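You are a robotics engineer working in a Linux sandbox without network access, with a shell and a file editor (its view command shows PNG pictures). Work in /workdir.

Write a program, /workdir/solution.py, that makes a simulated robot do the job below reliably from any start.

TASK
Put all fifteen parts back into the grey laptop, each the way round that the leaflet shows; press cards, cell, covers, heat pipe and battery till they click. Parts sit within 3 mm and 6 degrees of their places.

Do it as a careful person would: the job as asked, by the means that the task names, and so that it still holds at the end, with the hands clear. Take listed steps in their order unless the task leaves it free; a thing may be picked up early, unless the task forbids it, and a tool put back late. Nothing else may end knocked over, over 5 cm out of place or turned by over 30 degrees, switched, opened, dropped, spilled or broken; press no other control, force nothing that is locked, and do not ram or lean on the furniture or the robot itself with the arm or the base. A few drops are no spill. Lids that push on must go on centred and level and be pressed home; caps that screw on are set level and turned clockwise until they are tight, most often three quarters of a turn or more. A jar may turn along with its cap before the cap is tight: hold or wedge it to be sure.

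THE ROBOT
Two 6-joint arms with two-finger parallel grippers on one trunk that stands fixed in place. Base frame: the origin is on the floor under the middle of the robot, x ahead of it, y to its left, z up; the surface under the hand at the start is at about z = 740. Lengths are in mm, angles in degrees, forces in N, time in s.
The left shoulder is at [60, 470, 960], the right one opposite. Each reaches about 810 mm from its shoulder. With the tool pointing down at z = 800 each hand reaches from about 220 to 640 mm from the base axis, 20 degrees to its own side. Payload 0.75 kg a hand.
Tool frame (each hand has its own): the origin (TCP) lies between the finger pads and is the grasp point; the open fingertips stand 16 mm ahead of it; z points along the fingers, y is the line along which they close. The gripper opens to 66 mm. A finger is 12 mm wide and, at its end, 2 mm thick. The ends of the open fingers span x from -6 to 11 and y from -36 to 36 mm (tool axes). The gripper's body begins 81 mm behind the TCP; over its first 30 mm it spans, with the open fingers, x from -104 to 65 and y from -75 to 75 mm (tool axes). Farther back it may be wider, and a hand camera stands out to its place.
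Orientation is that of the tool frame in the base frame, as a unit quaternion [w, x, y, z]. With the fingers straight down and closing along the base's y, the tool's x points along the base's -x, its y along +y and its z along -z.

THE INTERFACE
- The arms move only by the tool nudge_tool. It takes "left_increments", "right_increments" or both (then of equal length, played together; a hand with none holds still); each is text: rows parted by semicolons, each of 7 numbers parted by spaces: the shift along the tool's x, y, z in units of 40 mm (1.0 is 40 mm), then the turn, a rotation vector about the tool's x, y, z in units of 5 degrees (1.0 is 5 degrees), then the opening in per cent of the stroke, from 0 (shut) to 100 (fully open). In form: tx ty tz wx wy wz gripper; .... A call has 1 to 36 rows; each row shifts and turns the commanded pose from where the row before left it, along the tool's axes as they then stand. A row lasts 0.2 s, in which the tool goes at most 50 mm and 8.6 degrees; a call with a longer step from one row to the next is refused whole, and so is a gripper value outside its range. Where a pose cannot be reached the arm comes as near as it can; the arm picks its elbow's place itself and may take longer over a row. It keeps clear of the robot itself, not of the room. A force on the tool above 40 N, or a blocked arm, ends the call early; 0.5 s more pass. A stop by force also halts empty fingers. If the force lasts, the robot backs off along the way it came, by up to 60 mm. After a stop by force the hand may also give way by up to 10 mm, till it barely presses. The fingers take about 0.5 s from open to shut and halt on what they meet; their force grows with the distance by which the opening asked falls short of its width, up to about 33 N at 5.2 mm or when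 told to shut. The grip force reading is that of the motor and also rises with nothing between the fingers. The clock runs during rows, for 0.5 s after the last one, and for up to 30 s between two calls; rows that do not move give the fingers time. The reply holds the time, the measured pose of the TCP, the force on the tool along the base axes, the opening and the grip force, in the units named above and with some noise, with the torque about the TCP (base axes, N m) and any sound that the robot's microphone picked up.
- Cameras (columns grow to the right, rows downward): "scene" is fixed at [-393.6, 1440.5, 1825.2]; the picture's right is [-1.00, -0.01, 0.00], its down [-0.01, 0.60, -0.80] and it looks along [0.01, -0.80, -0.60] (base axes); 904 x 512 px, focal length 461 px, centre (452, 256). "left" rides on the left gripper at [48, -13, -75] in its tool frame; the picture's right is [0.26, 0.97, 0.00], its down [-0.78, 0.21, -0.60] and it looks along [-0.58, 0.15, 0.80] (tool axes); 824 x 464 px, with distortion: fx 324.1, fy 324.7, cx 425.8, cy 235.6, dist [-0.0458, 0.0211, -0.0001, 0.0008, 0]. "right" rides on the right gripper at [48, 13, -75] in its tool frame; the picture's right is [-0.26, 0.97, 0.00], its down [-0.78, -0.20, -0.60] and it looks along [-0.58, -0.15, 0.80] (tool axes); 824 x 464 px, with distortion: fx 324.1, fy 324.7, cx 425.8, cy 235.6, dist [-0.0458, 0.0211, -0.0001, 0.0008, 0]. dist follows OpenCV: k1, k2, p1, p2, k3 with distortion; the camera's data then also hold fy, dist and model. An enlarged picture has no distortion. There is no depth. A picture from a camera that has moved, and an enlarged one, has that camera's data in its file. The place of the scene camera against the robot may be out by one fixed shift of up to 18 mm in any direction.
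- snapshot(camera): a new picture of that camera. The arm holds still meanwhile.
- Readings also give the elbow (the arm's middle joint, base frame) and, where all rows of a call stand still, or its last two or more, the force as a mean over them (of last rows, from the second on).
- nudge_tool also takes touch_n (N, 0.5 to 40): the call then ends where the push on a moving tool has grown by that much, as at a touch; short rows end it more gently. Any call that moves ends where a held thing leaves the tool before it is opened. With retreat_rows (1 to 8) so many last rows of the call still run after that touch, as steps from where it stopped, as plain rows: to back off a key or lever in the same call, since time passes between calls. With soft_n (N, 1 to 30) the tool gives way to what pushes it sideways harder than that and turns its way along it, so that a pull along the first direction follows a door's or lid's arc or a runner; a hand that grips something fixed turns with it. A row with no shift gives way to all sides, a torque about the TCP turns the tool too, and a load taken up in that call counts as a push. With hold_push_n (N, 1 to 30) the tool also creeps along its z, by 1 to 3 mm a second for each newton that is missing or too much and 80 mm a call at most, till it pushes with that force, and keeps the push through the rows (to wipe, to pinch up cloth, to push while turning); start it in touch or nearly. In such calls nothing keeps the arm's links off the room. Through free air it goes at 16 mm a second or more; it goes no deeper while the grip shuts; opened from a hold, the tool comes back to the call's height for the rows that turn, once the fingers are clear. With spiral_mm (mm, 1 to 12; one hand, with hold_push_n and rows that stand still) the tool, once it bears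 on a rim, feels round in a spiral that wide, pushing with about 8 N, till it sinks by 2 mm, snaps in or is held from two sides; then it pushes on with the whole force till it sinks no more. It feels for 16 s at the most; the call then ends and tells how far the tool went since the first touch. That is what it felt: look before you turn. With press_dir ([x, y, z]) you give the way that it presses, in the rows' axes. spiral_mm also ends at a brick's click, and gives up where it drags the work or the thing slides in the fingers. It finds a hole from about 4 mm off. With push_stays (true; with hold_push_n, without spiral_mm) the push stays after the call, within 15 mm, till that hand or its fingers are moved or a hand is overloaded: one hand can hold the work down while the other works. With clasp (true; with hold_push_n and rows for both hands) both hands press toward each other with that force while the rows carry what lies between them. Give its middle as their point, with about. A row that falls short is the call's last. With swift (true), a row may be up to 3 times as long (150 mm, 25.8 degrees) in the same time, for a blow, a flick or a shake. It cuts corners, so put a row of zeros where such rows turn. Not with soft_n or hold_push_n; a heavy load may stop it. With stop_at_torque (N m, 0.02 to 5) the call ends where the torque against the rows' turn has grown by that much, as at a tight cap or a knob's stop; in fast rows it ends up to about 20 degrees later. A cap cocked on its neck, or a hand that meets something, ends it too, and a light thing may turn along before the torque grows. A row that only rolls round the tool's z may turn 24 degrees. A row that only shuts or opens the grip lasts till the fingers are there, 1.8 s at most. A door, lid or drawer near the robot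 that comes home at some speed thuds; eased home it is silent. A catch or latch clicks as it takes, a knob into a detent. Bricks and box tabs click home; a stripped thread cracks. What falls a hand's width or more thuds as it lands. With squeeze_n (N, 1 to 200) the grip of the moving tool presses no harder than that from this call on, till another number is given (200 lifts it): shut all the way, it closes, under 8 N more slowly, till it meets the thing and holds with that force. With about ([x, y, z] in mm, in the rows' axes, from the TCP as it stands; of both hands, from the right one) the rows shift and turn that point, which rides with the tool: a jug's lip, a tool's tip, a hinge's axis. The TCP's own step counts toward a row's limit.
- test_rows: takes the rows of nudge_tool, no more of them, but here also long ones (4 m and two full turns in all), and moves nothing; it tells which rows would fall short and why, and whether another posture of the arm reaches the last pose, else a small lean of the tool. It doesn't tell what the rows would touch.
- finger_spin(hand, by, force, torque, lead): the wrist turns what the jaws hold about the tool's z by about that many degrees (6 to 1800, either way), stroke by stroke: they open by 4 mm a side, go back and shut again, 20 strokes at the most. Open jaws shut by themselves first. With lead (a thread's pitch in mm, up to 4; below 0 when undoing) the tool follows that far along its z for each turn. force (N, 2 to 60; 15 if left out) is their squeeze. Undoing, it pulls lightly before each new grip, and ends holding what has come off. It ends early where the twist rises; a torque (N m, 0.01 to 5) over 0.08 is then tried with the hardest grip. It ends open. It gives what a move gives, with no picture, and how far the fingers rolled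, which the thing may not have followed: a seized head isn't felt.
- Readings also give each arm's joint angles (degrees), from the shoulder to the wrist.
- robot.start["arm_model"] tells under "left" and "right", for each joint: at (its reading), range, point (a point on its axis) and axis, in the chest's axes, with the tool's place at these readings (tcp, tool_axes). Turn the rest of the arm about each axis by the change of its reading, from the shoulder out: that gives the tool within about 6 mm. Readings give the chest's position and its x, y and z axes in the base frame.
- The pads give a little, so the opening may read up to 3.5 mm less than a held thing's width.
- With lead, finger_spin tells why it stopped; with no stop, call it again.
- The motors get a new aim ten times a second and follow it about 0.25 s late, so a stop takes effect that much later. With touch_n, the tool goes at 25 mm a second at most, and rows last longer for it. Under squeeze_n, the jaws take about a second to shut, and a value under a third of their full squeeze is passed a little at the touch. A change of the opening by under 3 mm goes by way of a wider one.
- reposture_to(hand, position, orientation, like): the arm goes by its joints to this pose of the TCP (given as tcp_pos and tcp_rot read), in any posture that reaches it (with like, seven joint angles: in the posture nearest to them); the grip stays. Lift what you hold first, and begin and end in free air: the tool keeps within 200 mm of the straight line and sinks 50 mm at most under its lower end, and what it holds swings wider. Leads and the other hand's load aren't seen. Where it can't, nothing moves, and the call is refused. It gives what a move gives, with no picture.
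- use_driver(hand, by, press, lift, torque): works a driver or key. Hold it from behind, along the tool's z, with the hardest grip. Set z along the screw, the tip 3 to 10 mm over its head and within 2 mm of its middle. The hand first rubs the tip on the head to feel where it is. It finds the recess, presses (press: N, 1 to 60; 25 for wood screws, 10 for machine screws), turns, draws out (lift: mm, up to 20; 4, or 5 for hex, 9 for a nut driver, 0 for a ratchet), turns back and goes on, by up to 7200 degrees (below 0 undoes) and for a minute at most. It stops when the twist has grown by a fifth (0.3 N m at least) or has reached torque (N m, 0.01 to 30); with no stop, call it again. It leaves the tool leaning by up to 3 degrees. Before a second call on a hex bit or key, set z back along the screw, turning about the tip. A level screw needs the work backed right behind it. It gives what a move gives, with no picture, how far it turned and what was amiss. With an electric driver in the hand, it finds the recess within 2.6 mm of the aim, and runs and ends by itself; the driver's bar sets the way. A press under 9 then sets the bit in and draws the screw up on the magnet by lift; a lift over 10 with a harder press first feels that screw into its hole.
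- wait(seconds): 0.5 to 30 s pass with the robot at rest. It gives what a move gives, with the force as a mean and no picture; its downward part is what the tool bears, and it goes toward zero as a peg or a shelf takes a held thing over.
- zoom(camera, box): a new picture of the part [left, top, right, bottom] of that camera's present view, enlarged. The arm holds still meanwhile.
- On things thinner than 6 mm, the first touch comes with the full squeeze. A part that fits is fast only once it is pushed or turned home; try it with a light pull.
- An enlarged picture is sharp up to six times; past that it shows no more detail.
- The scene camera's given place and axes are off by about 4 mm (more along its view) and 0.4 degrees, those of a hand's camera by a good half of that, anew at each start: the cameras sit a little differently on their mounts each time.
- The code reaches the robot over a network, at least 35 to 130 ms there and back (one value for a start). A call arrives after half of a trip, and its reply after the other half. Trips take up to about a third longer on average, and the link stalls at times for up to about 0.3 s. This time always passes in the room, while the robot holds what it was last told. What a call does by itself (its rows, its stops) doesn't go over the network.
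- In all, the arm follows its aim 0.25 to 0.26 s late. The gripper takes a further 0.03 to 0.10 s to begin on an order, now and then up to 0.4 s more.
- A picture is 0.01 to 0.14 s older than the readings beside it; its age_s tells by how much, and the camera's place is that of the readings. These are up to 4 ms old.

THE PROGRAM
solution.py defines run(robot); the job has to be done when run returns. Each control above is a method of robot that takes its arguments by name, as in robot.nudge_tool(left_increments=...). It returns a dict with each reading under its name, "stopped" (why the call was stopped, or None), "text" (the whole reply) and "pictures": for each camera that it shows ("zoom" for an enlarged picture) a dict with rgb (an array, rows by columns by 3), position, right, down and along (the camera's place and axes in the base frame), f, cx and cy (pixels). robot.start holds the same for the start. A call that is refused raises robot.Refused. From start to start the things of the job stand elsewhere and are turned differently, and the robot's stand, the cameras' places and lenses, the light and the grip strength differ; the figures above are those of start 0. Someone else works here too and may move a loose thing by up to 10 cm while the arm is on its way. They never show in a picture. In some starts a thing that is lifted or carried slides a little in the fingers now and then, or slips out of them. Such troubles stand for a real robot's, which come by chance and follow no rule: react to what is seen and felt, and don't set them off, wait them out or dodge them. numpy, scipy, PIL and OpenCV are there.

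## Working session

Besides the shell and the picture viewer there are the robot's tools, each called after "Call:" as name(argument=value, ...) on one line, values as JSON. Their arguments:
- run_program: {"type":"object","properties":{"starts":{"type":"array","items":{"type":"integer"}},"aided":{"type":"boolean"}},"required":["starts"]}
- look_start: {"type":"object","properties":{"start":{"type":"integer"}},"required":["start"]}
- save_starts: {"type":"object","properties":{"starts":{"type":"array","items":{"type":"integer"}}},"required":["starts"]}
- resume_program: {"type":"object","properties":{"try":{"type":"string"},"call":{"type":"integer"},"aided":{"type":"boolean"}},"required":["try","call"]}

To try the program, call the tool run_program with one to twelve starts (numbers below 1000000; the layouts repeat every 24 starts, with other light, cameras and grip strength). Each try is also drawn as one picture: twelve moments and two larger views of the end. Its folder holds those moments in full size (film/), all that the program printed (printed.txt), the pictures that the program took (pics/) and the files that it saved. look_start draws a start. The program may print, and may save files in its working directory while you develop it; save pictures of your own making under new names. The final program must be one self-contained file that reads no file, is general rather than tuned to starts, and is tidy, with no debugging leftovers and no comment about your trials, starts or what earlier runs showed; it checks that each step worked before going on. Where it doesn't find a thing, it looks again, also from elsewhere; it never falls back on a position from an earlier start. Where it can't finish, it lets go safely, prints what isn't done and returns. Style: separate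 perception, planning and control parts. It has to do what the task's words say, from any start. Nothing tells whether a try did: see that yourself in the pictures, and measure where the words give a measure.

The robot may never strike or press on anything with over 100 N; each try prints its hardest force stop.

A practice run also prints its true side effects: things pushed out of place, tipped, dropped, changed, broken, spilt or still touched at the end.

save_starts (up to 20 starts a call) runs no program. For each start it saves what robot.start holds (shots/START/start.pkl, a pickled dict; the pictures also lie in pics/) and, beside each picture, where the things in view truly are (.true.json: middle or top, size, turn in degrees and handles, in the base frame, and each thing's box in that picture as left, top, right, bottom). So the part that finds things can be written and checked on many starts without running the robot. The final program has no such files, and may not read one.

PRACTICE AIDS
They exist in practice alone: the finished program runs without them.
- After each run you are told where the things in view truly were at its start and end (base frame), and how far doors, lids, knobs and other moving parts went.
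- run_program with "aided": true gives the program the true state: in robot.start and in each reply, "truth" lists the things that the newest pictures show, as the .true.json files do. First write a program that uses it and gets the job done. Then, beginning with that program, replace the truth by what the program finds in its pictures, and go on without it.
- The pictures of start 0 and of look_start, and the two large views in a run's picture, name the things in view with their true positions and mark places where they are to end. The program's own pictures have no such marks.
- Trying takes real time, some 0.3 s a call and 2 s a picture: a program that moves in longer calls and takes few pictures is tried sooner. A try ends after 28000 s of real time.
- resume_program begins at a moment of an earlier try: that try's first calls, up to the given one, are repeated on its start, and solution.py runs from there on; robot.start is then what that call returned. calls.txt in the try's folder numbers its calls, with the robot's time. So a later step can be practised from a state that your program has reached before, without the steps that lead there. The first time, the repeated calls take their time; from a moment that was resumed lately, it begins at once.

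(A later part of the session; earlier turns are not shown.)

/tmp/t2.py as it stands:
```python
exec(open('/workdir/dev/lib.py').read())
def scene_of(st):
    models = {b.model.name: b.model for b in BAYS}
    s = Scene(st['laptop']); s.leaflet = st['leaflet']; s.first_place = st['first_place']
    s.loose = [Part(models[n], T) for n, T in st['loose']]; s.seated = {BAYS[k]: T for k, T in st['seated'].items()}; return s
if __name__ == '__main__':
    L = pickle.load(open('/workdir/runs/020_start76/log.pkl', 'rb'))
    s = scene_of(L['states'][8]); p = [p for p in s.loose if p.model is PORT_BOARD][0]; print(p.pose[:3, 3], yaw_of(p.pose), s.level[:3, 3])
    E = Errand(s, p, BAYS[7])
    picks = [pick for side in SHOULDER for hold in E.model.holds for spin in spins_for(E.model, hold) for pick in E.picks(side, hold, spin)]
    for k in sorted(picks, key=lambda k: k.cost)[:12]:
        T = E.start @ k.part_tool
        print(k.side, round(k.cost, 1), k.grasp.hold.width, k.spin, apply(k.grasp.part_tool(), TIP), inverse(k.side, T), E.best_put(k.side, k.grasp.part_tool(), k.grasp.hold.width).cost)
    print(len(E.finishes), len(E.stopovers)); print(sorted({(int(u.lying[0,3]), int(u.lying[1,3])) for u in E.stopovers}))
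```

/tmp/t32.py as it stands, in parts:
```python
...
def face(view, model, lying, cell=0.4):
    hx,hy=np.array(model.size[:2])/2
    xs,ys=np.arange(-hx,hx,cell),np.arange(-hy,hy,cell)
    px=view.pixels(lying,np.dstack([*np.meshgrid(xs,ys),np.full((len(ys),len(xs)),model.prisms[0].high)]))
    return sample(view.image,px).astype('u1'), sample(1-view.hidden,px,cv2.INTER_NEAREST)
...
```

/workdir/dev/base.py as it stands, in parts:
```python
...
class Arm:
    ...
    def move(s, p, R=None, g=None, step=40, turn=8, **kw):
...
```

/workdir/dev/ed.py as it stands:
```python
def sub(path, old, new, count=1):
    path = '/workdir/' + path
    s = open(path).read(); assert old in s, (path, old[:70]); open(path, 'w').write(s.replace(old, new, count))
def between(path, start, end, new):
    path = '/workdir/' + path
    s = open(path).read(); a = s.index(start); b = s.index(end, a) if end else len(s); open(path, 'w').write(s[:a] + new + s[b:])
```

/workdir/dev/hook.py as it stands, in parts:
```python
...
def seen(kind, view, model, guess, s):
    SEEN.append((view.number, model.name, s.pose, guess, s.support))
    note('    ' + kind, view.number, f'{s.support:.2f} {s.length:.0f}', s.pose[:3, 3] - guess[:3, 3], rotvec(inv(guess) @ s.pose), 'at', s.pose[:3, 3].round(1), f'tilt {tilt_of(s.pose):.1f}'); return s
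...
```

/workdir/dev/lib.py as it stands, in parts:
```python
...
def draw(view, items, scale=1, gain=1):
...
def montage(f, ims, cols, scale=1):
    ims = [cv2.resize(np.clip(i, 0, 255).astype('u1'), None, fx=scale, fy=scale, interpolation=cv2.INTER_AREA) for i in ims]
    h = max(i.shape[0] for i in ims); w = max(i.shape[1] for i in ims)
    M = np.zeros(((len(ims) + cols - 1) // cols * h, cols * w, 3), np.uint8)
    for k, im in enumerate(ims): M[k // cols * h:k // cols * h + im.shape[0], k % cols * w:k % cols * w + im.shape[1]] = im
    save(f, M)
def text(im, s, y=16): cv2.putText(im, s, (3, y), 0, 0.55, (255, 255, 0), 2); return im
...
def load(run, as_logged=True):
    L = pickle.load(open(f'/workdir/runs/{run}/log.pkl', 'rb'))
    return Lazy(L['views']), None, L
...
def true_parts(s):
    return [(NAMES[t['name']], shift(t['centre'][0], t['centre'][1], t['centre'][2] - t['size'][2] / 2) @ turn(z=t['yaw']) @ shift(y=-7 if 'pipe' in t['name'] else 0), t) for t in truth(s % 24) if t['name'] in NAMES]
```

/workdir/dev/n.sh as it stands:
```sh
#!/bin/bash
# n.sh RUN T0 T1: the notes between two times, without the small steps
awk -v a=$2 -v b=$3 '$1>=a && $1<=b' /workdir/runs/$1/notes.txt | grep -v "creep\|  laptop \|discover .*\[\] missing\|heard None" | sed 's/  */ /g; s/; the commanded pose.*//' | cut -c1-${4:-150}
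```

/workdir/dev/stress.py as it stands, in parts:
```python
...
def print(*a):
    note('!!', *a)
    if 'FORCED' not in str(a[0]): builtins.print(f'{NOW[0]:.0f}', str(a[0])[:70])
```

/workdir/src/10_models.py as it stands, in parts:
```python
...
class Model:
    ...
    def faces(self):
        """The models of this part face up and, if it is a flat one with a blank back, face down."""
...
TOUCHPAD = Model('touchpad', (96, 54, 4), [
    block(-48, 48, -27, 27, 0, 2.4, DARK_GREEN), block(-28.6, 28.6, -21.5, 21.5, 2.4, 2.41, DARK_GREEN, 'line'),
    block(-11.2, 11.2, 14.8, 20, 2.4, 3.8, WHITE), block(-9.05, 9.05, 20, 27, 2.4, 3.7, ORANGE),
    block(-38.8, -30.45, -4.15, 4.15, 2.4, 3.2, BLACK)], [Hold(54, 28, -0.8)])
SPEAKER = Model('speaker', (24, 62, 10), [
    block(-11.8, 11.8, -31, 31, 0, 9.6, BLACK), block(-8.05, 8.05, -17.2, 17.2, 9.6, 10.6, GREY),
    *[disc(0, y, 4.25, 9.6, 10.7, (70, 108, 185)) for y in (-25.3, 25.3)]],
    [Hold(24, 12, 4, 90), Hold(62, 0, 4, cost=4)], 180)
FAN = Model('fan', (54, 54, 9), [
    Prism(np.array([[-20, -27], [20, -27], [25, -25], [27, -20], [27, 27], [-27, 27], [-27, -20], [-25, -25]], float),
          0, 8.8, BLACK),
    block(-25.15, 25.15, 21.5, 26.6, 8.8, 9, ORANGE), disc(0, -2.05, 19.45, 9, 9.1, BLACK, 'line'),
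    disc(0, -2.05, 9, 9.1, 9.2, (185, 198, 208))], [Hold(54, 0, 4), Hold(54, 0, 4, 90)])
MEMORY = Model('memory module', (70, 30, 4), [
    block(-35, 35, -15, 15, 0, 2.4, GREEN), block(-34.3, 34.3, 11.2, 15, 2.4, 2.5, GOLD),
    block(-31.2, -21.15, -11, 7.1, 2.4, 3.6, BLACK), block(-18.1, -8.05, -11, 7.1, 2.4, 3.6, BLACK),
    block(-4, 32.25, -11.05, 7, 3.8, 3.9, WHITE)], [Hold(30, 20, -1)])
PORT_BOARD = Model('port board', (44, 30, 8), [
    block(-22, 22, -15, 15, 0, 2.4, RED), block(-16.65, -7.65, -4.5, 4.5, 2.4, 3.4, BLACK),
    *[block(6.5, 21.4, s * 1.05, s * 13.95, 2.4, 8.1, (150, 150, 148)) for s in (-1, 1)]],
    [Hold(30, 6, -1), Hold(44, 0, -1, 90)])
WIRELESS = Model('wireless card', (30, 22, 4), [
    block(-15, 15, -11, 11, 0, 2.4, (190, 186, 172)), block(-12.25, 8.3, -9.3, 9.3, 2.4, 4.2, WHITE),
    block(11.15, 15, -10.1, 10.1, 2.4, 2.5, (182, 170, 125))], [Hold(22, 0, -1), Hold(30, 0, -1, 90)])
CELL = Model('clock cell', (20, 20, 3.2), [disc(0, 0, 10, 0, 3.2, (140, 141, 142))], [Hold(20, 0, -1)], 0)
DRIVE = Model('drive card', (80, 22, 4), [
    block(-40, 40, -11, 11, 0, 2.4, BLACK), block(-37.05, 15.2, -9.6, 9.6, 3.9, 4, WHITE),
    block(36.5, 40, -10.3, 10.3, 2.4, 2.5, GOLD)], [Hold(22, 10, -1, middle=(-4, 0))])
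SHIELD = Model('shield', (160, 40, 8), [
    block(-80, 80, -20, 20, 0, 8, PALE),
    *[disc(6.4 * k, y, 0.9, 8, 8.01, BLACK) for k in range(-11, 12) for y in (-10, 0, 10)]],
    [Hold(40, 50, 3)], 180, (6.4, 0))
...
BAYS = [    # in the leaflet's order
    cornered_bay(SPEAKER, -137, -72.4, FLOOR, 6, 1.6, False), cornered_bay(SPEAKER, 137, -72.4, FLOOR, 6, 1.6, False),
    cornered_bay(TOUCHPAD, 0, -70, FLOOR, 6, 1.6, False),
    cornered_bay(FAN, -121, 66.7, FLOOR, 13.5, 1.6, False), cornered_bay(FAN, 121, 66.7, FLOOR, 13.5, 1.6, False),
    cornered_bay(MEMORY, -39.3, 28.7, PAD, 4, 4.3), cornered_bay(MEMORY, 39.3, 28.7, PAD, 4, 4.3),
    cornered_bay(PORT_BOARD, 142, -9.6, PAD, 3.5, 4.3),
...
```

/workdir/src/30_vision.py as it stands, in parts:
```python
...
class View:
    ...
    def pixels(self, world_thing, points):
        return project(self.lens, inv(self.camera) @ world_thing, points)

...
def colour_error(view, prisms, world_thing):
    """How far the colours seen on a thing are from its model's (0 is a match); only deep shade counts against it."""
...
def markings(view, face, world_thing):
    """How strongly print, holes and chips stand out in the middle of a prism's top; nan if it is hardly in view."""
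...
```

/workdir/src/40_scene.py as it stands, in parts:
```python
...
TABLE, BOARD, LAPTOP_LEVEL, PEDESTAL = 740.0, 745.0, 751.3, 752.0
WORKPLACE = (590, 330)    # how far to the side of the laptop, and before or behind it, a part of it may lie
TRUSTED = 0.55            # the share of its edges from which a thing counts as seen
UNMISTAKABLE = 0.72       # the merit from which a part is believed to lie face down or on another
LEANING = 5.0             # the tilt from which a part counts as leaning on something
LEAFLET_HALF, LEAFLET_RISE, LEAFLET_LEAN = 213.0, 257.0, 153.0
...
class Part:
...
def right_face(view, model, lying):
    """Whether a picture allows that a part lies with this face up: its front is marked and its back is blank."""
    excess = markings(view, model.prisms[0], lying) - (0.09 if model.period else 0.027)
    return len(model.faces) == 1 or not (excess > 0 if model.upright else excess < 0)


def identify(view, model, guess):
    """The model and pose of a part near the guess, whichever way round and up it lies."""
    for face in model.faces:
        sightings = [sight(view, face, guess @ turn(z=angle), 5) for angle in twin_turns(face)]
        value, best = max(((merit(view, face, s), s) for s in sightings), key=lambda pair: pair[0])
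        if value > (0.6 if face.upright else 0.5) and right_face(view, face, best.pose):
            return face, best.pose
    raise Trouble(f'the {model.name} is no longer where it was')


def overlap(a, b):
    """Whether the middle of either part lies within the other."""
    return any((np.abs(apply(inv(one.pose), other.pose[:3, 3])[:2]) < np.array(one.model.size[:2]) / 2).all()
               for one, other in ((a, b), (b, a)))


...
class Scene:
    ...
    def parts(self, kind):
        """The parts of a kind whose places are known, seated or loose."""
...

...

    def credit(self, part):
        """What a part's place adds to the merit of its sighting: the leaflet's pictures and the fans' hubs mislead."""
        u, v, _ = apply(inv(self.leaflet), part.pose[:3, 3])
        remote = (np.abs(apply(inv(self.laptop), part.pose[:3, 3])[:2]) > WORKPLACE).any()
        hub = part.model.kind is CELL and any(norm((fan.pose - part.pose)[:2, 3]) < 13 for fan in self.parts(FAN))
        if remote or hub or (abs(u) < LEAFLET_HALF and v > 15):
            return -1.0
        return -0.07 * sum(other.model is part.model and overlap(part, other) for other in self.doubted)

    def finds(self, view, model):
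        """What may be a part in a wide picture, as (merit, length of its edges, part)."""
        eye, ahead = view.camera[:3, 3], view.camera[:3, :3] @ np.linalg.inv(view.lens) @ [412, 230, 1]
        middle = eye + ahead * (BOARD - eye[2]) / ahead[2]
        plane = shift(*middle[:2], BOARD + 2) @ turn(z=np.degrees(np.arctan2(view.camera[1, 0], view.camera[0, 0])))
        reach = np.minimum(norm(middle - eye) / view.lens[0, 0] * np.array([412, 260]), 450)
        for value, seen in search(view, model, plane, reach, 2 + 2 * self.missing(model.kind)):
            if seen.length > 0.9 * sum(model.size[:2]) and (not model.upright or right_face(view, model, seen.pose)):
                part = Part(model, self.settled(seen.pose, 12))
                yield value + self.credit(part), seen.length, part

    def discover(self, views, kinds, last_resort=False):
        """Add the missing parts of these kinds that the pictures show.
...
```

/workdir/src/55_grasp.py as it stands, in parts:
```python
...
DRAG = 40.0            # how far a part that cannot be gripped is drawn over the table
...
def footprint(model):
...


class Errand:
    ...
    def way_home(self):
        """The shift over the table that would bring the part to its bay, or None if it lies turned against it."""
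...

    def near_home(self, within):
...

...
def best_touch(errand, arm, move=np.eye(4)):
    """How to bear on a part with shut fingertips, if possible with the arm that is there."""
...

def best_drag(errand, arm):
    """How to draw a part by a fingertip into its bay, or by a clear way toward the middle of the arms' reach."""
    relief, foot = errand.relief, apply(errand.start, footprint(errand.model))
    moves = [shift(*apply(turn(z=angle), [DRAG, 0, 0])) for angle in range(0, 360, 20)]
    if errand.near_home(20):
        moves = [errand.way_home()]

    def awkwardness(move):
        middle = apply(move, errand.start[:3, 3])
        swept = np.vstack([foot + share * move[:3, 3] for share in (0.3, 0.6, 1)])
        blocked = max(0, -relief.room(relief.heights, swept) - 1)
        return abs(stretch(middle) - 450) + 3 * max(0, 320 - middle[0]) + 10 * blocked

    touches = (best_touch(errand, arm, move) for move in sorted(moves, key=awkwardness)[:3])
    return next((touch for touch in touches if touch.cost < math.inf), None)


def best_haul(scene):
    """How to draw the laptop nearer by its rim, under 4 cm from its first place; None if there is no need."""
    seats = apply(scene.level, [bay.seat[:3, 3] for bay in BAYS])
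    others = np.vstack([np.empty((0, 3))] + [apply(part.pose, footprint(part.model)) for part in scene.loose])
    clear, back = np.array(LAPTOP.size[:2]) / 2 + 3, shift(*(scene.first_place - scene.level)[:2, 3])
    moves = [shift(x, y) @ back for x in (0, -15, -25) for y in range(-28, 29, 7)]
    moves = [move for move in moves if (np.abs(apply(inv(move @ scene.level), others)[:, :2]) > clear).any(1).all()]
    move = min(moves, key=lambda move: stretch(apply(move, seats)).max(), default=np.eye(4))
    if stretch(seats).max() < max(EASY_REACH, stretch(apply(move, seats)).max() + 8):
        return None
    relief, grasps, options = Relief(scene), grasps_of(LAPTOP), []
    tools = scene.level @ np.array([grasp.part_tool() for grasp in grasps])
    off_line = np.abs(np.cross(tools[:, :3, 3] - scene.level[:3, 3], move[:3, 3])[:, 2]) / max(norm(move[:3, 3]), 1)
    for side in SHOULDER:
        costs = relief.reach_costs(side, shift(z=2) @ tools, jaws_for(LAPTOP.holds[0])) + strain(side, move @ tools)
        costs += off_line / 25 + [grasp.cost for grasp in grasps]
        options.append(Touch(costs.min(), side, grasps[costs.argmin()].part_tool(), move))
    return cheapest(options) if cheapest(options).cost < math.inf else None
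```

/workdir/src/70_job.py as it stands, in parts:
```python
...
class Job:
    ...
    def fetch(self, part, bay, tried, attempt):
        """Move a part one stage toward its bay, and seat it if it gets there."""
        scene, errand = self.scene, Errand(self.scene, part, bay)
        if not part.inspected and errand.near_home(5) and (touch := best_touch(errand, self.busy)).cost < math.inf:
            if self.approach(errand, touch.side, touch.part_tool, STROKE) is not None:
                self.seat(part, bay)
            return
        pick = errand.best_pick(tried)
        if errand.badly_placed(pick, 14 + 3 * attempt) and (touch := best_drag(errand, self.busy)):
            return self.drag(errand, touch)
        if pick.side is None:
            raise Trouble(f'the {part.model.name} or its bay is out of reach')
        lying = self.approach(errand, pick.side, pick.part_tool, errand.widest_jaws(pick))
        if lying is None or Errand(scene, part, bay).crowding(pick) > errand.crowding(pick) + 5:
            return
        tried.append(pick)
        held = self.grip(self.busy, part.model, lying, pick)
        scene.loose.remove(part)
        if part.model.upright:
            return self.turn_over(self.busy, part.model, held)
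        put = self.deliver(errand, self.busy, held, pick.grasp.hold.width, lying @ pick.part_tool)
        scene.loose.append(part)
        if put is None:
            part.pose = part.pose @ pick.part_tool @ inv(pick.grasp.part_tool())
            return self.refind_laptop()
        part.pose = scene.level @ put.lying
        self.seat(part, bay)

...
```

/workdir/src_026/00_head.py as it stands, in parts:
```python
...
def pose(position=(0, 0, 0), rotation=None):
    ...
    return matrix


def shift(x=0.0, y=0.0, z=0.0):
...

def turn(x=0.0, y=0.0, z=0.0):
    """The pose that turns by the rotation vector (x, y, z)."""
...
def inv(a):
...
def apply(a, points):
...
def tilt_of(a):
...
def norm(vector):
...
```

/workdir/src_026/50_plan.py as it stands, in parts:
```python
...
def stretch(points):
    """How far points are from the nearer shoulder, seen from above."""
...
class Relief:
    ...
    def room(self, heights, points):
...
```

```bash
cd /workdir && dev/n.sh 026_start50 432 600 140 | grep -v "sight\|inhand" | head -50; python - <<'E'
import sys
sys.path.insert(0,'/workdir')
E
grep -n "sight" runs/026_start50/notes.txt | awk '$2>450 && $2<580' | head -12 | cut -c1-150
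```

```text
 432.8 #257 LIES memory module [ 0.32 0.15 -1.09] [-0.39 0.34 -0.07] latched
 432.8 #257 == done 5
 432.8 #257 == bay 6 memory module state 7
 432.8 #257 PICK memory module [ 478. -451. 752.] right cost 0.4 pitch 21 spin 0 width 30 at [-3. 0. 1.]
 447.3 #268 held gap 28.9 tip in part [[2.0, 0.2, -1.4], [-7.4, 0.1, 1.9]] turn [0.7 1.5 0.5]
 451.9 #270 FORCED memory module hand at [ 477. -448. 778.] -> [ 546. -106. 797.]
 451.9 #270 !! memory module: FORCED drop in row 13
 456.4 #274 TRUTH memory module [([548.0, -24.0, 755.0], -89.0, 0), ([551.0, -180.0, 757.0], -88.0, 17)]
 456.4 #274 discover [84] 1 [('memory module', 554, -186, -89)] missing []
 470.0 #281 STROKE right [-40. 0. 0.] went [-38.93 -3.82 -6.2 -2.07 -0.74 0.1 ] [-16.7, -12.8, 10.3]
 473.9 #284 !! memory module: the memory module is no longer where it was
 476.7 #286 discover [87] 1 [('memory module', 549, -187, -89)] missing []
 491.4 #294 STROKE right [-40. 0. 0.] went [-39.27 -2.91 -4.9 -1.57 -0.6 0.23] [-20.0, -12.5, 10.3]
 493.0 #295 PICK memory module [ 507. -187. 754.] right cost 17.3 pitch 27 spin -12 width 30 at [-13. 0. 1.]
 497.2 #297 !! memory module: the memory module is no longer where it was
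 500.3 #299 discover [90] 1 [('memory module', 545, -189, -92)] missing []
 512.4 #305 STROKE right [-40. 0. 0.] went [-35.69 -3.68 -1.9 -0.85 -0.95 1.01] [20.3, 9.2, -6.1]
 514.0 #306 PICK memory module [ 503. -189. 751.] right cost 3.3 pitch 27 spin 0 width 30 at [-13. 0. 1.]
 515.9 #308 !! memory module: the memory module is no longer where it was
 519.0 #310 discover [93] 1 [('memory module', 545, -190, -95)] missing []
 536.9 #320 STROKE right [-40. 0. 0.] went [-37.63 -3.93 -3.89 -1.26 -0.67 -1.5 ] [21.5, -0.2, -5.2]
 538.5 #321 PICK memory module [ 503. -190. 751.] right cost 3.8 pitch 27 spin 0 width 30 at [-23. 0. 1.]
 540.4 #323 == FAILED 6
 540.4 #323 == bay 7 port board state 8
 540.4 #323 PICK port board [ 636. -397. 752.] right cost 4.5 pitch 14 spin 0 width 30 at [-2. 0. 0.]
 553.6 #335 held gap 28.8 tip in part [[3.7, 0.1, -2.1], [-6.0, 0.1, 0.3]] turn [-1.5 0.1 -0.1]
 560.3 #337 !! port board: the laptop is not where it should be
 562.1 #339 !! port board: the laptop is not where it should be
 563.9 #341 !! port board: the laptop is not where it should be
 563.9 #341 !! putting the port board back
 580.0 #347 refound laptop None [-7.33 -1.82 -2.12] -2.9
 580.0 #347 PICK port board [ 631. -396. 752.] right cost 4.9 pitch 14 spin 0 width 30 at [2. 0. 0.]
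 595.0 #359 held gap 28.8 tip in part [[-2.9, -0.0, -1.6], [6.8, -0.1, 1.2]] turn [-1.4 -1.8 -0.6]
 598.9 #361 FORCED port board hand at [ 633. -397. 779.] -> [ 501. -191. 814.]
 598.9 #361 !! port board: FORCED drop in row 8
221: 460.6 #276     sight 85 0.97 496 [-2.16  0.28  2.03] [1.8  0.3  0.13] at [ 551.4 -185.9  754.9] tilt 16.3
222: 460.6 #276     sight 85 0.56 487 [-6.7  0.1  1.2] [ 0.24 -0.72 -0.11] at [ 546.8 -186.   754. ] tilt 14.2
226: 473.9 #284     sight 86 0.31 490 [13.88 -5.9   8.88] [-0.15 -0.2  -1.55] at [ 525.3 -191.8  763.4] tilt 15.9
227: 473.9 #284     sight 86 0.34 487 [ 1.97 -6.99  6.04] [-2.34 10.23  3.71] at [ 513.3 -192.9  760.5] tilt 21.4
230: 480.9 #288     sight 88 0.99 487 [-1.9  -0.36  1.11] [ 1.27 -0.46  0.24] at [ 547.1 -187.3  754.2] tilt 13.3
231: 480.9 #288     sight 88 0.51 487 [-6.01  1.92  4.39] [-2.76  3.87  1.1 ] at [ 543.  -185.   757.5] tilt 15.1
236: 497.2 #297     sight 89 0.31 490 [ 6.58 -0.15  4.19] [-0.07 -0.14 -2.57] at [ 513.7 -187.4  758. ] tilt 13.1
237: 497.2 #297     sight 89 0.35 490 [ 5.15  5.48 -1.69] [-0.06  0.4  -1.19] at [ 512.3 -181.8  752.1] tilt 13.2
240: 504.6 #301     sight 91 0.97 487 [-2.19 -0.5   0.95] [-0.19 -0.16 -0.11] at [ 542.8 -189.2  751.9] tilt 1.8
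241: 504.6 #301     sight 91 0.49 487 [-6.19 -0.49  1.45] [-0.57 -1.37  0.33] at [ 538.8 -189.2  752.4] tilt 3.3
246: 515.9 #308     sight 92 0.33 487 [10.49 -9.3   3.01] [ 0.26 -0.35 -3.83] at [ 513.3 -198.5  754.3] tilt 1.9
247: 515.9 #308     sight 92 0.34 488 [ 8.6  -9.41 -0.95] [0.1  0.43 1.64] at [ 511.4 -198.6  750.3] tilt 1.6
```

```bash
cd /workdir && export OMP_NUM_THREADS=1 && cat > /tmp/e3.py <<'E'
exec(open('/workdir/dev/ed.py').read())
G='src/55_grasp.py'; J='src/70_job.py'
between(G,'def best_drag(errand, arm):','def best_haul(scene):','''def best_drag(errand, arm, need):
    """How to draw a part by a fingertip into its bay, or toward the middle of the arms' reach; or None.

    The greater the need (the cost of gripping the part where it lies), the more may stand in its way.
    """
    relief, foot = errand.relief, apply(errand.start, footprint(errand.model))

    def hindrance(move):
        swept = np.vstack([foot + share * move[:3, 3] for share in (0.3, 0.6, 1)])
        return 25 * max(0, -relief.room(relief.heights, swept) - 1)

    def awkwardness(move):
        middle = apply(move, errand.start[:3, 3])
        return abs(stretch(middle) - 450) + 3 * max(0, 320 - middle[0]) + hindrance(move)

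    moves = [shift(*apply(turn(z=angle), [DRAG, 0, 0])) for angle in range(0, 360, 20)]
    moves = [errand.way_home()] if errand.near_home(20) else [move for move in moves if hindrance(move) < need]
    touches = (best_touch(errand, arm, move) for move in sorted(moves, key=awkwardness)[:3])
    return next((touch for touch in touches if touch.cost < math.inf), None)


''')
sub(J,'best_drag(errand, self.busy))','best_drag(errand, self.busy, pick.cost))')
E
cat dev/ed.py; python /tmp/e3.py; sed -n '/^def best_drag/,/^def best_haul/p' src/55_grasp.py | tail -8; cat dev/pl.py; cat dev/res.py; cat dev/drops.py
```

```text
def sub(path, old, new, count=1):
    path = '/workdir/' + path
    s = open(path).read(); assert old in s, (path, old[:70]); open(path, 'w').write(s.replace(old, new, count))
def between(path, start, end, new):
    path = '/workdir/' + path
    s = open(path).read(); a = s.index(start); b = s.index(end, a) if end else len(s); open(path, 'w').write(s[:a] + new + s[b:])

    moves = [shift(*apply(turn(z=angle), [DRAG, 0, 0])) for angle in range(0, 360, 20)]
    moves = [errand.way_home()] if errand.near_home(20) else [move for move in moves if hindrance(move) < need]
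    touches = (best_touch(errand, arm, move) for move in sorted(moves, key=awkwardness)[:3])
    return next((touch for touch in touches if touch.cost < math.inf), None)


def best_haul(scene):
"pl.py layouts...: the planner alone, from the true places"
exec(open('/workdir/dev/lib.py').read())
from multiprocessing import Pool
cv2.setNumThreads(1)
laps=pickle.load(open('/workdir/dev/laps.pkl','rb'))
LEAF={0:(30,178),16:(81,229),4:(-90,232),18:(-35,185),2:(-85,215),13:(25,220),14:(45,175),22:(-10,220),23:(-25,225),3:(20,230),5:(-15,180),6:(40,205),8:(85,190),1:(65,168),11:(70,230),20:(40,180)}
def pitch_of(T): return np.degrees(np.arcsin(T[2,0]))
class A: side='left'; tool=shift(400,300,900)@facing(180,0)
def scene_for(s):
    L=shift(round((laps[s][0,3]-497)/50)*50+497,round((laps[s][1,3]-30)/50)*50+30,LAPTOP_LEVEL)@turn(z=-90)
    sc=Scene(L); sc.leaflet=L@shift(*LEAF.get(s,(0,200)),-11); sc.loose=[Part(m,T) for m,T,t in true_parts(s)]; return sc
def plan(sc, p, b):
    L=sc.level; w=(b.model.name.split()[-1][:4] if 'heat' in b.model.name else b.model.name[:4])+' '
    for leg in range(6):
        E=Errand(sc,p,b); k=E.best_pick([])
        t=best_drag(E,A) if E.badly_placed(k,14+3*leg) else None
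        if k.side is None or t:
            if t is None: return w.upper()+'XX'+('' if E.finishes else 'bay')+str(p.pose[:2,3].astype(int))
            w+=f'DRAG{t.side[0]}{p.pose[:2,3].astype(int)}'; p.pose=t.move@p.pose; continue
        put=E.best_put(k.side,k.grasp.part_tool(),k.grasp.hold.width)
        w+=f'{k.side[0]}{pitch_of(k.grasp.part_tool()):.0f}'+(f'w{k.grasp.hold.width}' if k.grasp.hold is not p.model.holds[0] else '')+(f's{k.spin}' if k.spin and p.model.period else '')+(f'/T{tilt_of(put.standing):.0f}' if tilt_of(put.standing)>1 else '')+(f'({k.cost:.0f})' if k.cost>8 else '')
        p.pose=L@put.lying
        if put.final:
            t=best_touch(Errand(sc,p,b),A) if b.clicks else None
            return w+(f' P{t.cost:.0f}' if t and t.cost>10 else '')
        w+='>%.0f,%.0f,%.0f>'%(*put.lying[:2,3],yaw_of(put.lying))
    return w.upper()+'LOOP'
def work(s):
    sc=scene_for(s); line=[]; t0=time.time(); h=best_haul(sc); head=f'{s} {sc.level[:2,3].astype(int)}'
    if h and not os.environ.get('NOHAUL'): head+=f' haul {h.side[0]} {h.move[:2,3]} at {apply(h.part_tool,TIP).round()} pitch {pitch_of(h.part_tool):.0f} cost {h.cost:.1f}'; sc.laptop=h.move@sc.laptop
    for b in BAYS:
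        ps=[p for p in sc.loose if p.model is b.model]
        if not ps: line.append(b.model.name[:4]+' ?'); continue
        side=np.sign(-b.seat[0,3]); p=max(ps,key=lambda p:side*p.pose[1,3])
        line.append(plan(sc,p,b)); sc.loose.remove(p); sc.seated[b]=b.seat
    return head+'\n   '+' | '.join(w for w in line if len(w)>8)+' %.0fs'%(time.time()-t0)
if __name__=='__main__':
    with Pool(2) as pool:
        for r in pool.imap(work,map(int,sys.argv[1:])): print(r,flush=True)
"usage: res.py run state_index script  -> solution.py with the embedded state STATE"
import pickle, sys, base64, zlib, subprocess
L = pickle.load(open(f'/workdir/runs/{sys.argv[1]}/log.pkl', 'rb')); st = L['states'][int(sys.argv[2])]
open('/tmp/_state.py', 'w').write(f"STATE = pickle.loads(zlib.decompress(base64.b64decode('{base64.b64encode(zlib.compress(pickle.dumps(st))).decode()}')))\n")
subprocess.run(['/workdir/dev/mk.sh', '/tmp/_state.py', sys.argv[3]]); print('call', st['calls'])
"drops.py RUN: each drop, how the part then lay, and how long the bay took"
import sys,glob,re
for f in sorted(glob.glob(f'/workdir/runs/{sys.argv[1]}_start*/notes.txt')):
    out=[]; cur=None
    for l in open(f):
        t=float(l.split()[0])
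        if 'FORCED' in l and 'hand at' in l:
            cur=dict(t=t,name=l.split('FORCED ')[1].split(' hand')[0],hand=np_ if 0 else [float(x) for x in re.findall(r'-?\d+\.',l.split('->')[1])],ev='',truth=None,end=None); out.append(cur)
        elif cur and cur['end'] is None:
            if 'TRUTH' in l and cur['truth'] is None:
                c=eval(l[l.index('[('):]); cur['truth']=min(c,key=lambda x:(x[0][0]-cur['hand'][0])**2+(x[0][1]-cur['hand'][1])**2)
            elif 'discover' in l: cur['ev']+='d'
            elif 'PICK' in l: cur['ev']+='P'
            elif 'STROKE' in l: cur['ev']+='S'
            elif '!!' in l and 'FORCED' not in l: cur['ev']+='!'
            elif '== done' in l or '== FAILED' in l: cur['end']=(l.split()[3],round(t-cur['t']))
    for c in out:
        ev=re.sub(r'd{3,}',lambda m:f'd{len(m.group())}',c['ev']); tr=c['truth']
        if len(sys.argv)>2 or not (c['end'] and c['end'][0]=='done' and '!' not in ev and len(ev)<5 and tr and tr[2]<30):
            print(f.split('start')[1][:-10],f"{c['t']:5.0f}",c['name'][:9].ljust(9),'z',int(c['hand'][2]),tr and (*map(int,tr[0]),int(tr[1]),'tilt',tr[2]),c['end'],ev[:50])
    print('  ',len(out),'drops')
```

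```bash
cd /workdir && export OMP_NUM_THREADS=1 && cat > /tmp/t37.py <<'E'
__name__='x'; exec(open('/tmp/t2.py').read())
cv2.setNumThreads(1)
CASES=[('026_start49',267),('026_start50',971),('026_start61',805),('026_start63',1036),('025_start111',389),('026_start65',293)]
for run,t in CASES[int(sys.argv[1])::2]:
    views,_,L=load(run); ks=[k for k,l in enumerate(L['views']) if l['t']>=t and l['by'].startswith('overlook')][:22]
    sc=scene_of(L['states'][0]); sc.loose=[]; sc.laptop=L['views'][ks[0]]['laptop']; print(run, sc.laptop[:2,3])
    for kind in dict.fromkeys(b.model for b in BAYS):
        if len(kind.faces)<2 or kind is CELL: continue
        m=kind.faces[1]; out=[]
        for k in ks:
            for value,length,p in sc.finds(views[k],m):
                if value>0.64: out.append((round(float(value),2),k,*apply(inv(sc.laptop),p.pose[:3,3]).round().astype(int).tolist()))
        if out: print('  ',m.name,sorted(out,reverse=True)[:5],flush=True)
E
time (python /tmp/t37.py 0 > /tmp/o0 & python /tmp/t37.py 1 > /tmp/o1; wait); cat /tmp/o0 /tmp/o1
```

```text
026_start49 [499.63 -20.42]
   upturned fan [(0.88, 57, -191, 157, -11), (0.86, 53, -189, 158, -8), (0.81, 55, -188, 158, -11)]
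   upturned wireless card [(0.94, 71, -407, -87, -2), (0.7, 53, -39, -63, -14), (0.67, 65, -354, -84, -2), (0.66, 68, -409, -87, -2)]
   upturned drive card [(0.78, 53, -27, 24, -38), (0.72, 58, 37, 33, -28), (0.71, 58, 185, -48, -9), (0.67, 59, 183, 58, -10), (0.65, 70, 185, 27, -1)]
   upturned shield [(0.67, 53, -188, 38, -4)]
026_start61 [524.97 156.17]
   upturned speaker [(0.82, 165, -317, 39, -9), (0.79, 159, -299, 39, 1), (0.79, 159, -314, 40, 1), (0.77, 160, -298, 39, 1), (0.76, 165, -299, 37, -10)]
   upturned memory module [(0.77, 159, -351, -71, -3), (0.74, 168, -353, -72, -4), (0.66, 164, -351, -67, 0), (0.65, 166, -350, -67, 0), (0.65, 166, -356, -67, 0)]
   upturned wireless card [(0.95, 160, -326, -70, -1), (0.94, 180, 459, -239, -8), (0.77, 164, -275, -240, -8), (0.75, 180, 428, -241, -12), (0.75, 180, 380, -240, -7)]
   upturned drive card [(0.96, 161, -308, 38, -3), (0.96, 160, -308, 38, -3), (0.96, 159, -308, 39, -3), (0.88, 165, -308, 38, -3), (0.68, 161, -317, 39, -3)]
   upturned shield [(0.71, 162, -261, 103, 1)]
025_start111 [498.56  86.78]
   upturned speaker [(0.73, 94, -310, -192, -2), (0.72, 80, 183, 6, 2)]
   upturned fan [(0.71, 91, -121, 57, -2)]
   upturned memory module [(0.95, 84, 185, 4, -10), (0.92, 80, 191, 6, -9), (0.89, 78, 187, 8, 0), (0.86, 79, 189, 9, 1), (0.86, 77, 188, 8, 1)]
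   upturned wireless card [(0.69, 96, -353, -85, -3), (0.65, 77, 74, -179, 1)]
   upturned drive card [(0.74, 91, -30, 23, -14)]
   upturned shield [(0.72, 87, -186, 23, -9), (0.66, 95, -191, 16, -11)]
026_start50 [511.02 -68.78]
   upturned speaker [(0.83, 178, -325, 55, -4), (0.81, 178, -311, 56, -1), (0.79, 173, -306, 54, -1), (0.78, 173, -319, 54, -1), (0.77, 175, -324, 54, -1)]
   upturned fan [(0.69, 192, 392, -225, 0), (0.67, 174, -73, -74, 6)]
   upturned memory module [(0.72, 195, 431, -273, 3), (0.66, 189, 227, -232, 2)]
   upturned port board [(0.95, 190, 203, 74, -8), (0.94, 186, 203, 75, -10), (0.92, 189, 203, 74, -8)]
   upturned wireless card [(0.96, 177, -247, -237, -10), (0.96, 173, -376, -71, -3), (0.95, 180, -342, -236, -1), (0.9, 183, -151, -233, 0), (0.88, 193, 321, 136, -3)]
   upturned drive card [(0.89, 174, -315, 55, -3), (0.87, 175, -316, 53, -7), (0.87, 173, -315, 53, -4), (0.83, 178, -316, 52, -7)]
026_start63 [500.12  85.31]
   upturned speaker [(0.85, 221, -315, -188, -3), (0.74, 224, -315, -189, 0)]
   upturned touchpad [(0.67, 209, 333, -227, -3)]
   upturned fan [(0.82, 207, 119, 62, -2), (0.73, 214, -122, 60, -1)]
   upturned memory module [(0.76, 208, 211, 60, 1), (0.66, 204, 212, 64, 1), (0.66, 203, 210, 62, 1), (0.65, 206, 201, 142, 1), (0.65, 206, 200, 149, 1)]
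   upturned wireless card [(0.77, 208, 295, -83, -9), (0.75, 206, 192, 164, -5), (0.68, 222, -409, -77, 0), (0.67, 222, -356, -79, -3), (0.67, 221, -355, -77, -1)]
   upturned drive card [(0.78, 222, -323, -198, -5)]
   upturned shield [(0.98, 206, 206, 106, -3), (0.9, 204, 207, 108, -6), (0.9, 203, 207, 108, -11), (0.78, 204, 202, 117, -11), (0.67, 220, -190, 32, 1)]
026_start65 [493.9  -70.02]
   upturned speaker [(0.67, 72, 23, -244, -10)]
   upturned touchpad [(0.84, 63, 355, -211, 2)]
   upturned memory module [(0.77, 79, -368, -84, -2)]
   upturned wireless card [(0.67, 79, -342, -85, -1)]
   upturned drive card [(0.79, 80, -317, -165, -3), (0.76, 74, 42, 31, -29), (0.7, 76, -32, 32, -9), (0.68, 66, 178, -46, 2), (0.67, 62, 184, -45, -10)]
   upturned shield [(0.74, 64, 223, 58, 2), (0.72, 73, 524, -280, -9)]
real	7m38.907s
user	14m25.097s
sys	0m38.709s
```

```bash
cd /workdir && export OMP_NUM_THREADS=1 && cat > /tmp/t38.py <<'E'
__name__='x'; exec(open('/tmp/t2.py').read())
cv2.setNumThreads(1)
CASES=[('026_start49',71,WIRELESS),('026_start61',160,WIRELESS),('026_start61',180,WIRELESS),('026_start50',177,WIRELESS),('026_start50',173,WIRELESS),('026_start50',193,WIRELESS),('026_start63',221,SPEAKER),('026_start63',207,FAN),('026_start65',63,TOUCHPAD),('026_start65',80,DRIVE),('026_start49',53,DRIVE),('026_start63',208,MEMORY),('026_start61',159,MEMORY),('026_start50',178,SPEAKER),('026_start49',53,FAN),('026_start49',57,FAN),('026_start63',206,SHIELD),('025_start111',78,MEMORY)]
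ims=[]
for run,k,kind in CASES:
    views,_,L=load(run); v=views[k]; sc=scene_of(L['states'][0]); sc.loose=[]; sc.laptop=L['views'][k]['laptop']; m=kind.faces[1]
    keep=[]; old=sc.settled; sc.settled=lambda T,*a:(keep.append(T),old(T,*a))[1]
    F=list(sc.finds(v,m)); i=int(np.argmax([f[0] for f in F])); T=keep[i]; px=v.pixels(T,np.zeros(3)).astype(int); r=int(m.radius*1.3*v.lens[0,0]/norm(T[:3,3]-v.camera[:3,3]))+10
    im=draw(v,[(m.prisms,T)],2); im=np.pad(im,((2*r,2*r),(2*r,2*r),(0,0)))[max(0,2*px[1]):2*px[1]+4*r,max(0,2*px[0]):2*px[0]+4*r]
    ims.append(text(text(cv2.resize(im,(260,260),interpolation=cv2.INTER_AREA),f'{kind.name[:6]} {F[i][0]:.2f} L{F[i][1]/2/sum(m.size[:2]):.2f}'),f'm{markings(v,m.prisms[0],T):.3f} c{colour_error(v,m.prisms,T):.2f} t{tilt_of(T):.0f}',250))
montage('/tmp/a.png',ims,6)
E
python /tmp/t38.py
```

```text
(no output)
```

View /tmp/a.png

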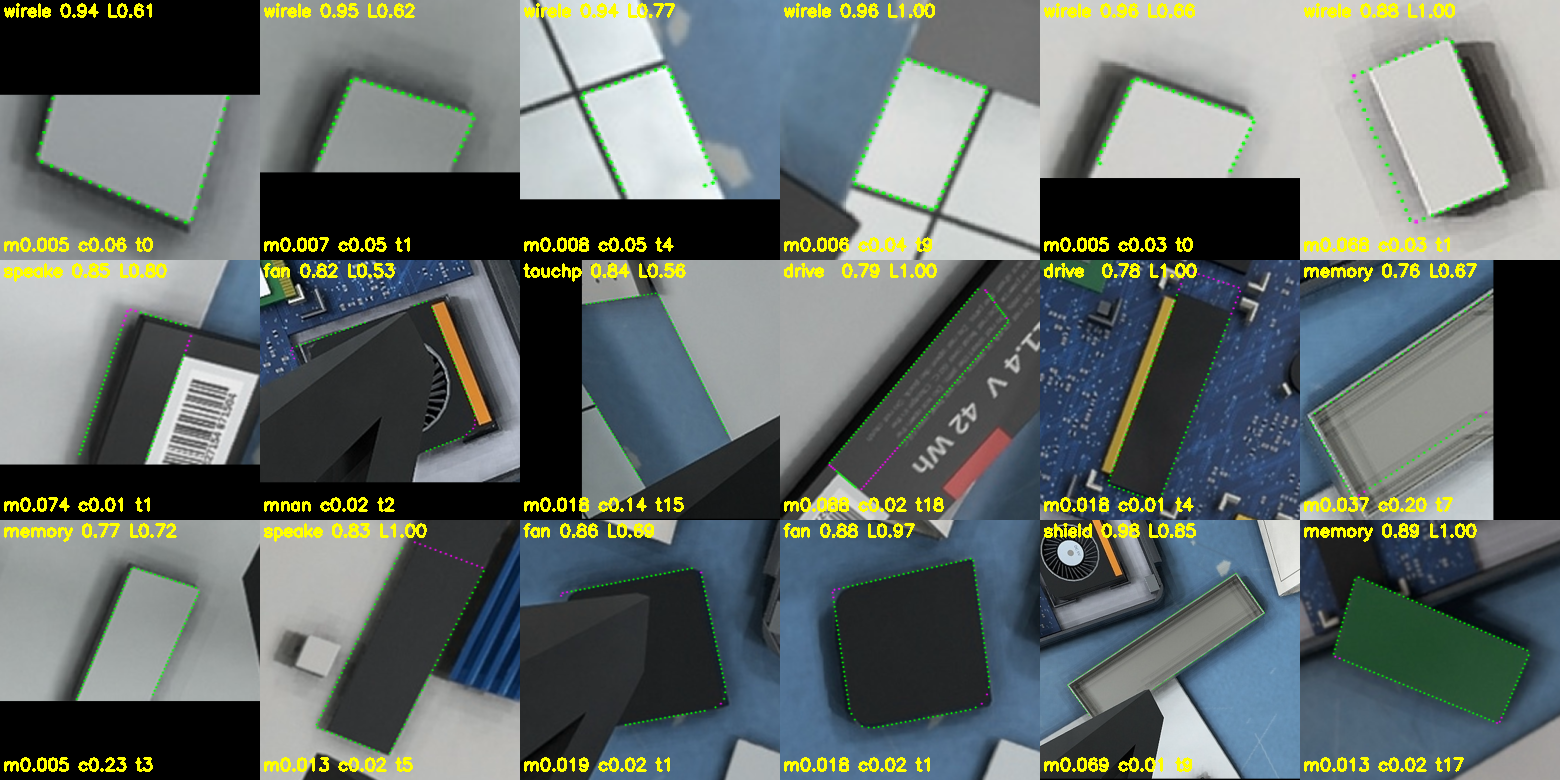

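```bash
cd /workdir && export OMP_NUM_THREADS=1 && cat > /tmp/e4.py <<'E'
exec(open('/workdir/dev/ed.py').read())
S='src/40_scene.py'
sub(S,'''WORKPLACE = (590, 330)    # how far to the side of the laptop, and before or behind it, a part of it may lie
''','''SIDEWAYS, BEFORE, BEHIND = 590, 250, 330    # how far from the laptop's middle a part of it may lie
''')
sub(S,'''UNMISTAKABLE = 0.72 ''','''UNMISTAKABLE = 0.78 ''')
sub(S,'''        if value > (0.6 if face.upright else 0.5) and''','''        if value > (0.7 if face.upright and face.period else 0.5) and''')
between(S,'    def credit(self, part):','    def finds(self','''    def credit(self, part):
        """What a part's place adds to the merit of its sighting; the leaflet, fans' hubs and bare stands mislead."""
        u, v, _ = apply(inv(self.first_place), part.pose[:3, 3])
        across, beyond, _ = apply(inv(self.leaflet), part.pose[:3, 3])
        hub = part.model.kind is CELL and any(norm((fan.pose - part.pose)[:2, 3]) < 13 for fan in self.parts(FAN))
        stand = part.model.upright is WIRELESS and any(overlap(part, first) for first in self.stands)
        if abs(u) > SIDEWAYS or not -BEFORE < v < BEHIND or (abs(across) < LEAFLET_HALF and beyond > 15) or hub or stand:
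            return -1.0
        return -0.07 * sum(other.model is part.model and overlap(part, other) for other in self.doubted)

''')
sub(S,'''            if seen.length > 0.9 * sum(model.size[:2]) and (not model.upright or right_face(view, model, seen.pose)):
''','''            shown = seen.length / (2 * sum(model.size[:2]))
            if (shown > 0.84 and right_face(view, model, seen.pose)) if model.upright else shown > 0.45:
''')
E
python /tmp/e4.py; cat > /tmp/t39.py <<'E'
__name__='x'; exec(open('/tmp/t2.py').read())
cv2.setNumThreads(1)
CASES=[('026_start49',267,FAN),('026_start50',599,PORT_BOARD),('026_start50',971,DRIVE),('026_start61',805,DRIVE),('026_start63',1036,SHIELD),('025_start111',389,MEMORY),('026_start65',293,FAN),('026_start68',0,FAN)]
models = {b.model.name: b.model for b in BAYS}
for run,t,kind in CASES[int(sys.argv[1])::2]:
    views,_,L=load(run)
    if not t: t=[float(l.split()[0]) for l in open(f'/workdir/runs/{run}/notes.txt') if 'FORCED fan' in l][-1] if 0 else [float(l.split()[0]) for l in open(f'/workdir/runs/{run}/notes.txt') if 'missing [\'fan' in l and float(l.split()[0])>100][0]-3
    ks=[k for k,l in enumerate(L['views']) if l['t']>=t and l['by'].startswith('overlook')][:10]
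    l=L['views'][ks[0]]; sc=scene_of(L['states'][0]); sc.stands=[p for p in sc.loose if p.pose[2,3]>PEDESTAL-3]; sc.laptop=l['laptop']; sc.loose=[Part(models[n],T) for n,T in l['loose']]; sc.seated={BAYS[k]:T for k,T in l['seated'].items()}
    before=list(sc.loose); F=sorted([(round(float(v),2),m.name,*p.pose[:3,3].round().tolist()) for k in ks for m in kind.faces for v,_,p in sc.finds(views[k],m)],reverse=True)[:3]
    sc.discover([views[k] for k in ks],[kind],True)
    print(run,len(sc.stands),[(p.model.name,p.pose[:3,3].round()) for p in sc.loose if p not in before],F,flush=True)
E
(python /tmp/t39.py 0 > /tmp/o0 & python /tmp/t39.py 1 > /tmp/o1; wait); cat /tmp/o0 /tmp/o1
python - <<'E'
exec(open('/workdir/dev/lib.py').read())
laps=pickle.load(open('/workdir/dev/laps.pkl','rb'))
print(min(round(T[0,3]-laps[s][0,3]) for s in range(24) for m,T,t in true_parts(s)), sorted([round(T[0,3]-laps[s][0,3]) for s in range(24) for m,T,t in true_parts(s)])[:10])
E
```

```text
026_start49 9 [('upturned fan', array([657., 170., 742.]))] [(0.88, 'upturned fan', 657.0, 170.0, 742.0), (0.81, 'upturned fan', 659.0, 167.0, 742.0), (0.62, 'upturned fan', 442.0, 53.0, 736.0)]
026_start50 10 [('upturned drive card', array([581., 243., 750.]))] [(0.89, 'upturned drive card', 581.0, 243.0, 750.0), (0.87, 'upturned drive card', 580.0, 244.0, 749.0), (0.87, 'upturned drive card', 580.0, 244.0, 747.0)]
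026_start63 9 [('upturned shield', array([ 610., -118.,  748.]))] [(0.98, 'upturned shield', 610.0, -118.0, 748.0), (0.9, 'upturned shield', 612.0, -120.0, 740.0), (0.9, 'upturned shield', 611.0, -119.0, 745.0)]
026_start65 7 [('fan', array([ 586., -355.,  752.]))] [(0.91, 'fan', 587.0, -355.0, 752.0), (0.89, 'fan', 587.0, -355.0, 752.0), (0.89, 'fan', 586.0, -355.0, 752.0)]
026_start50 10 [('upturned port board', array([ 576., -276.,  742.]))] [(0.95, 'upturned port board', 576.0, -276.0, 742.0), (0.94, 'upturned port board', 576.0, -276.0, 743.0), (0.94, 'upturned port board', 575.0, -276.0, 743.0)]
026_start61 8 [('upturned drive card', array([563., 465., 747.]))] [(0.96, 'upturned drive card', 563.0, 465.0, 747.0), (0.96, 'upturned drive card', 562.0, 465.0, 747.0), (0.96, 'upturned drive card', 562.0, 464.0, 747.0)]
025_start111 9 [('upturned memory module', array([ 507., -100.,  750.]))] [(0.92, 'upturned memory module', 505.0, -104.0, 742.0), (0.92, 'memory module', 446.0, -323.0, 752.0), (0.91, 'memory module', 449.0, -326.0, 752.0)]
026_start68 8 [('fan', array([ 524., -319.,  752.]))] [(0.95, 'fan', 526.0, -319.0, 752.0), (0.95, 'fan', 526.0, -319.0, 752.0), (0.9, 'fan', 524.0, -320.0, 752.0)]
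-231 [-231, -224, -223, -217, -215, -210, -205, -204, -204, -203]
```

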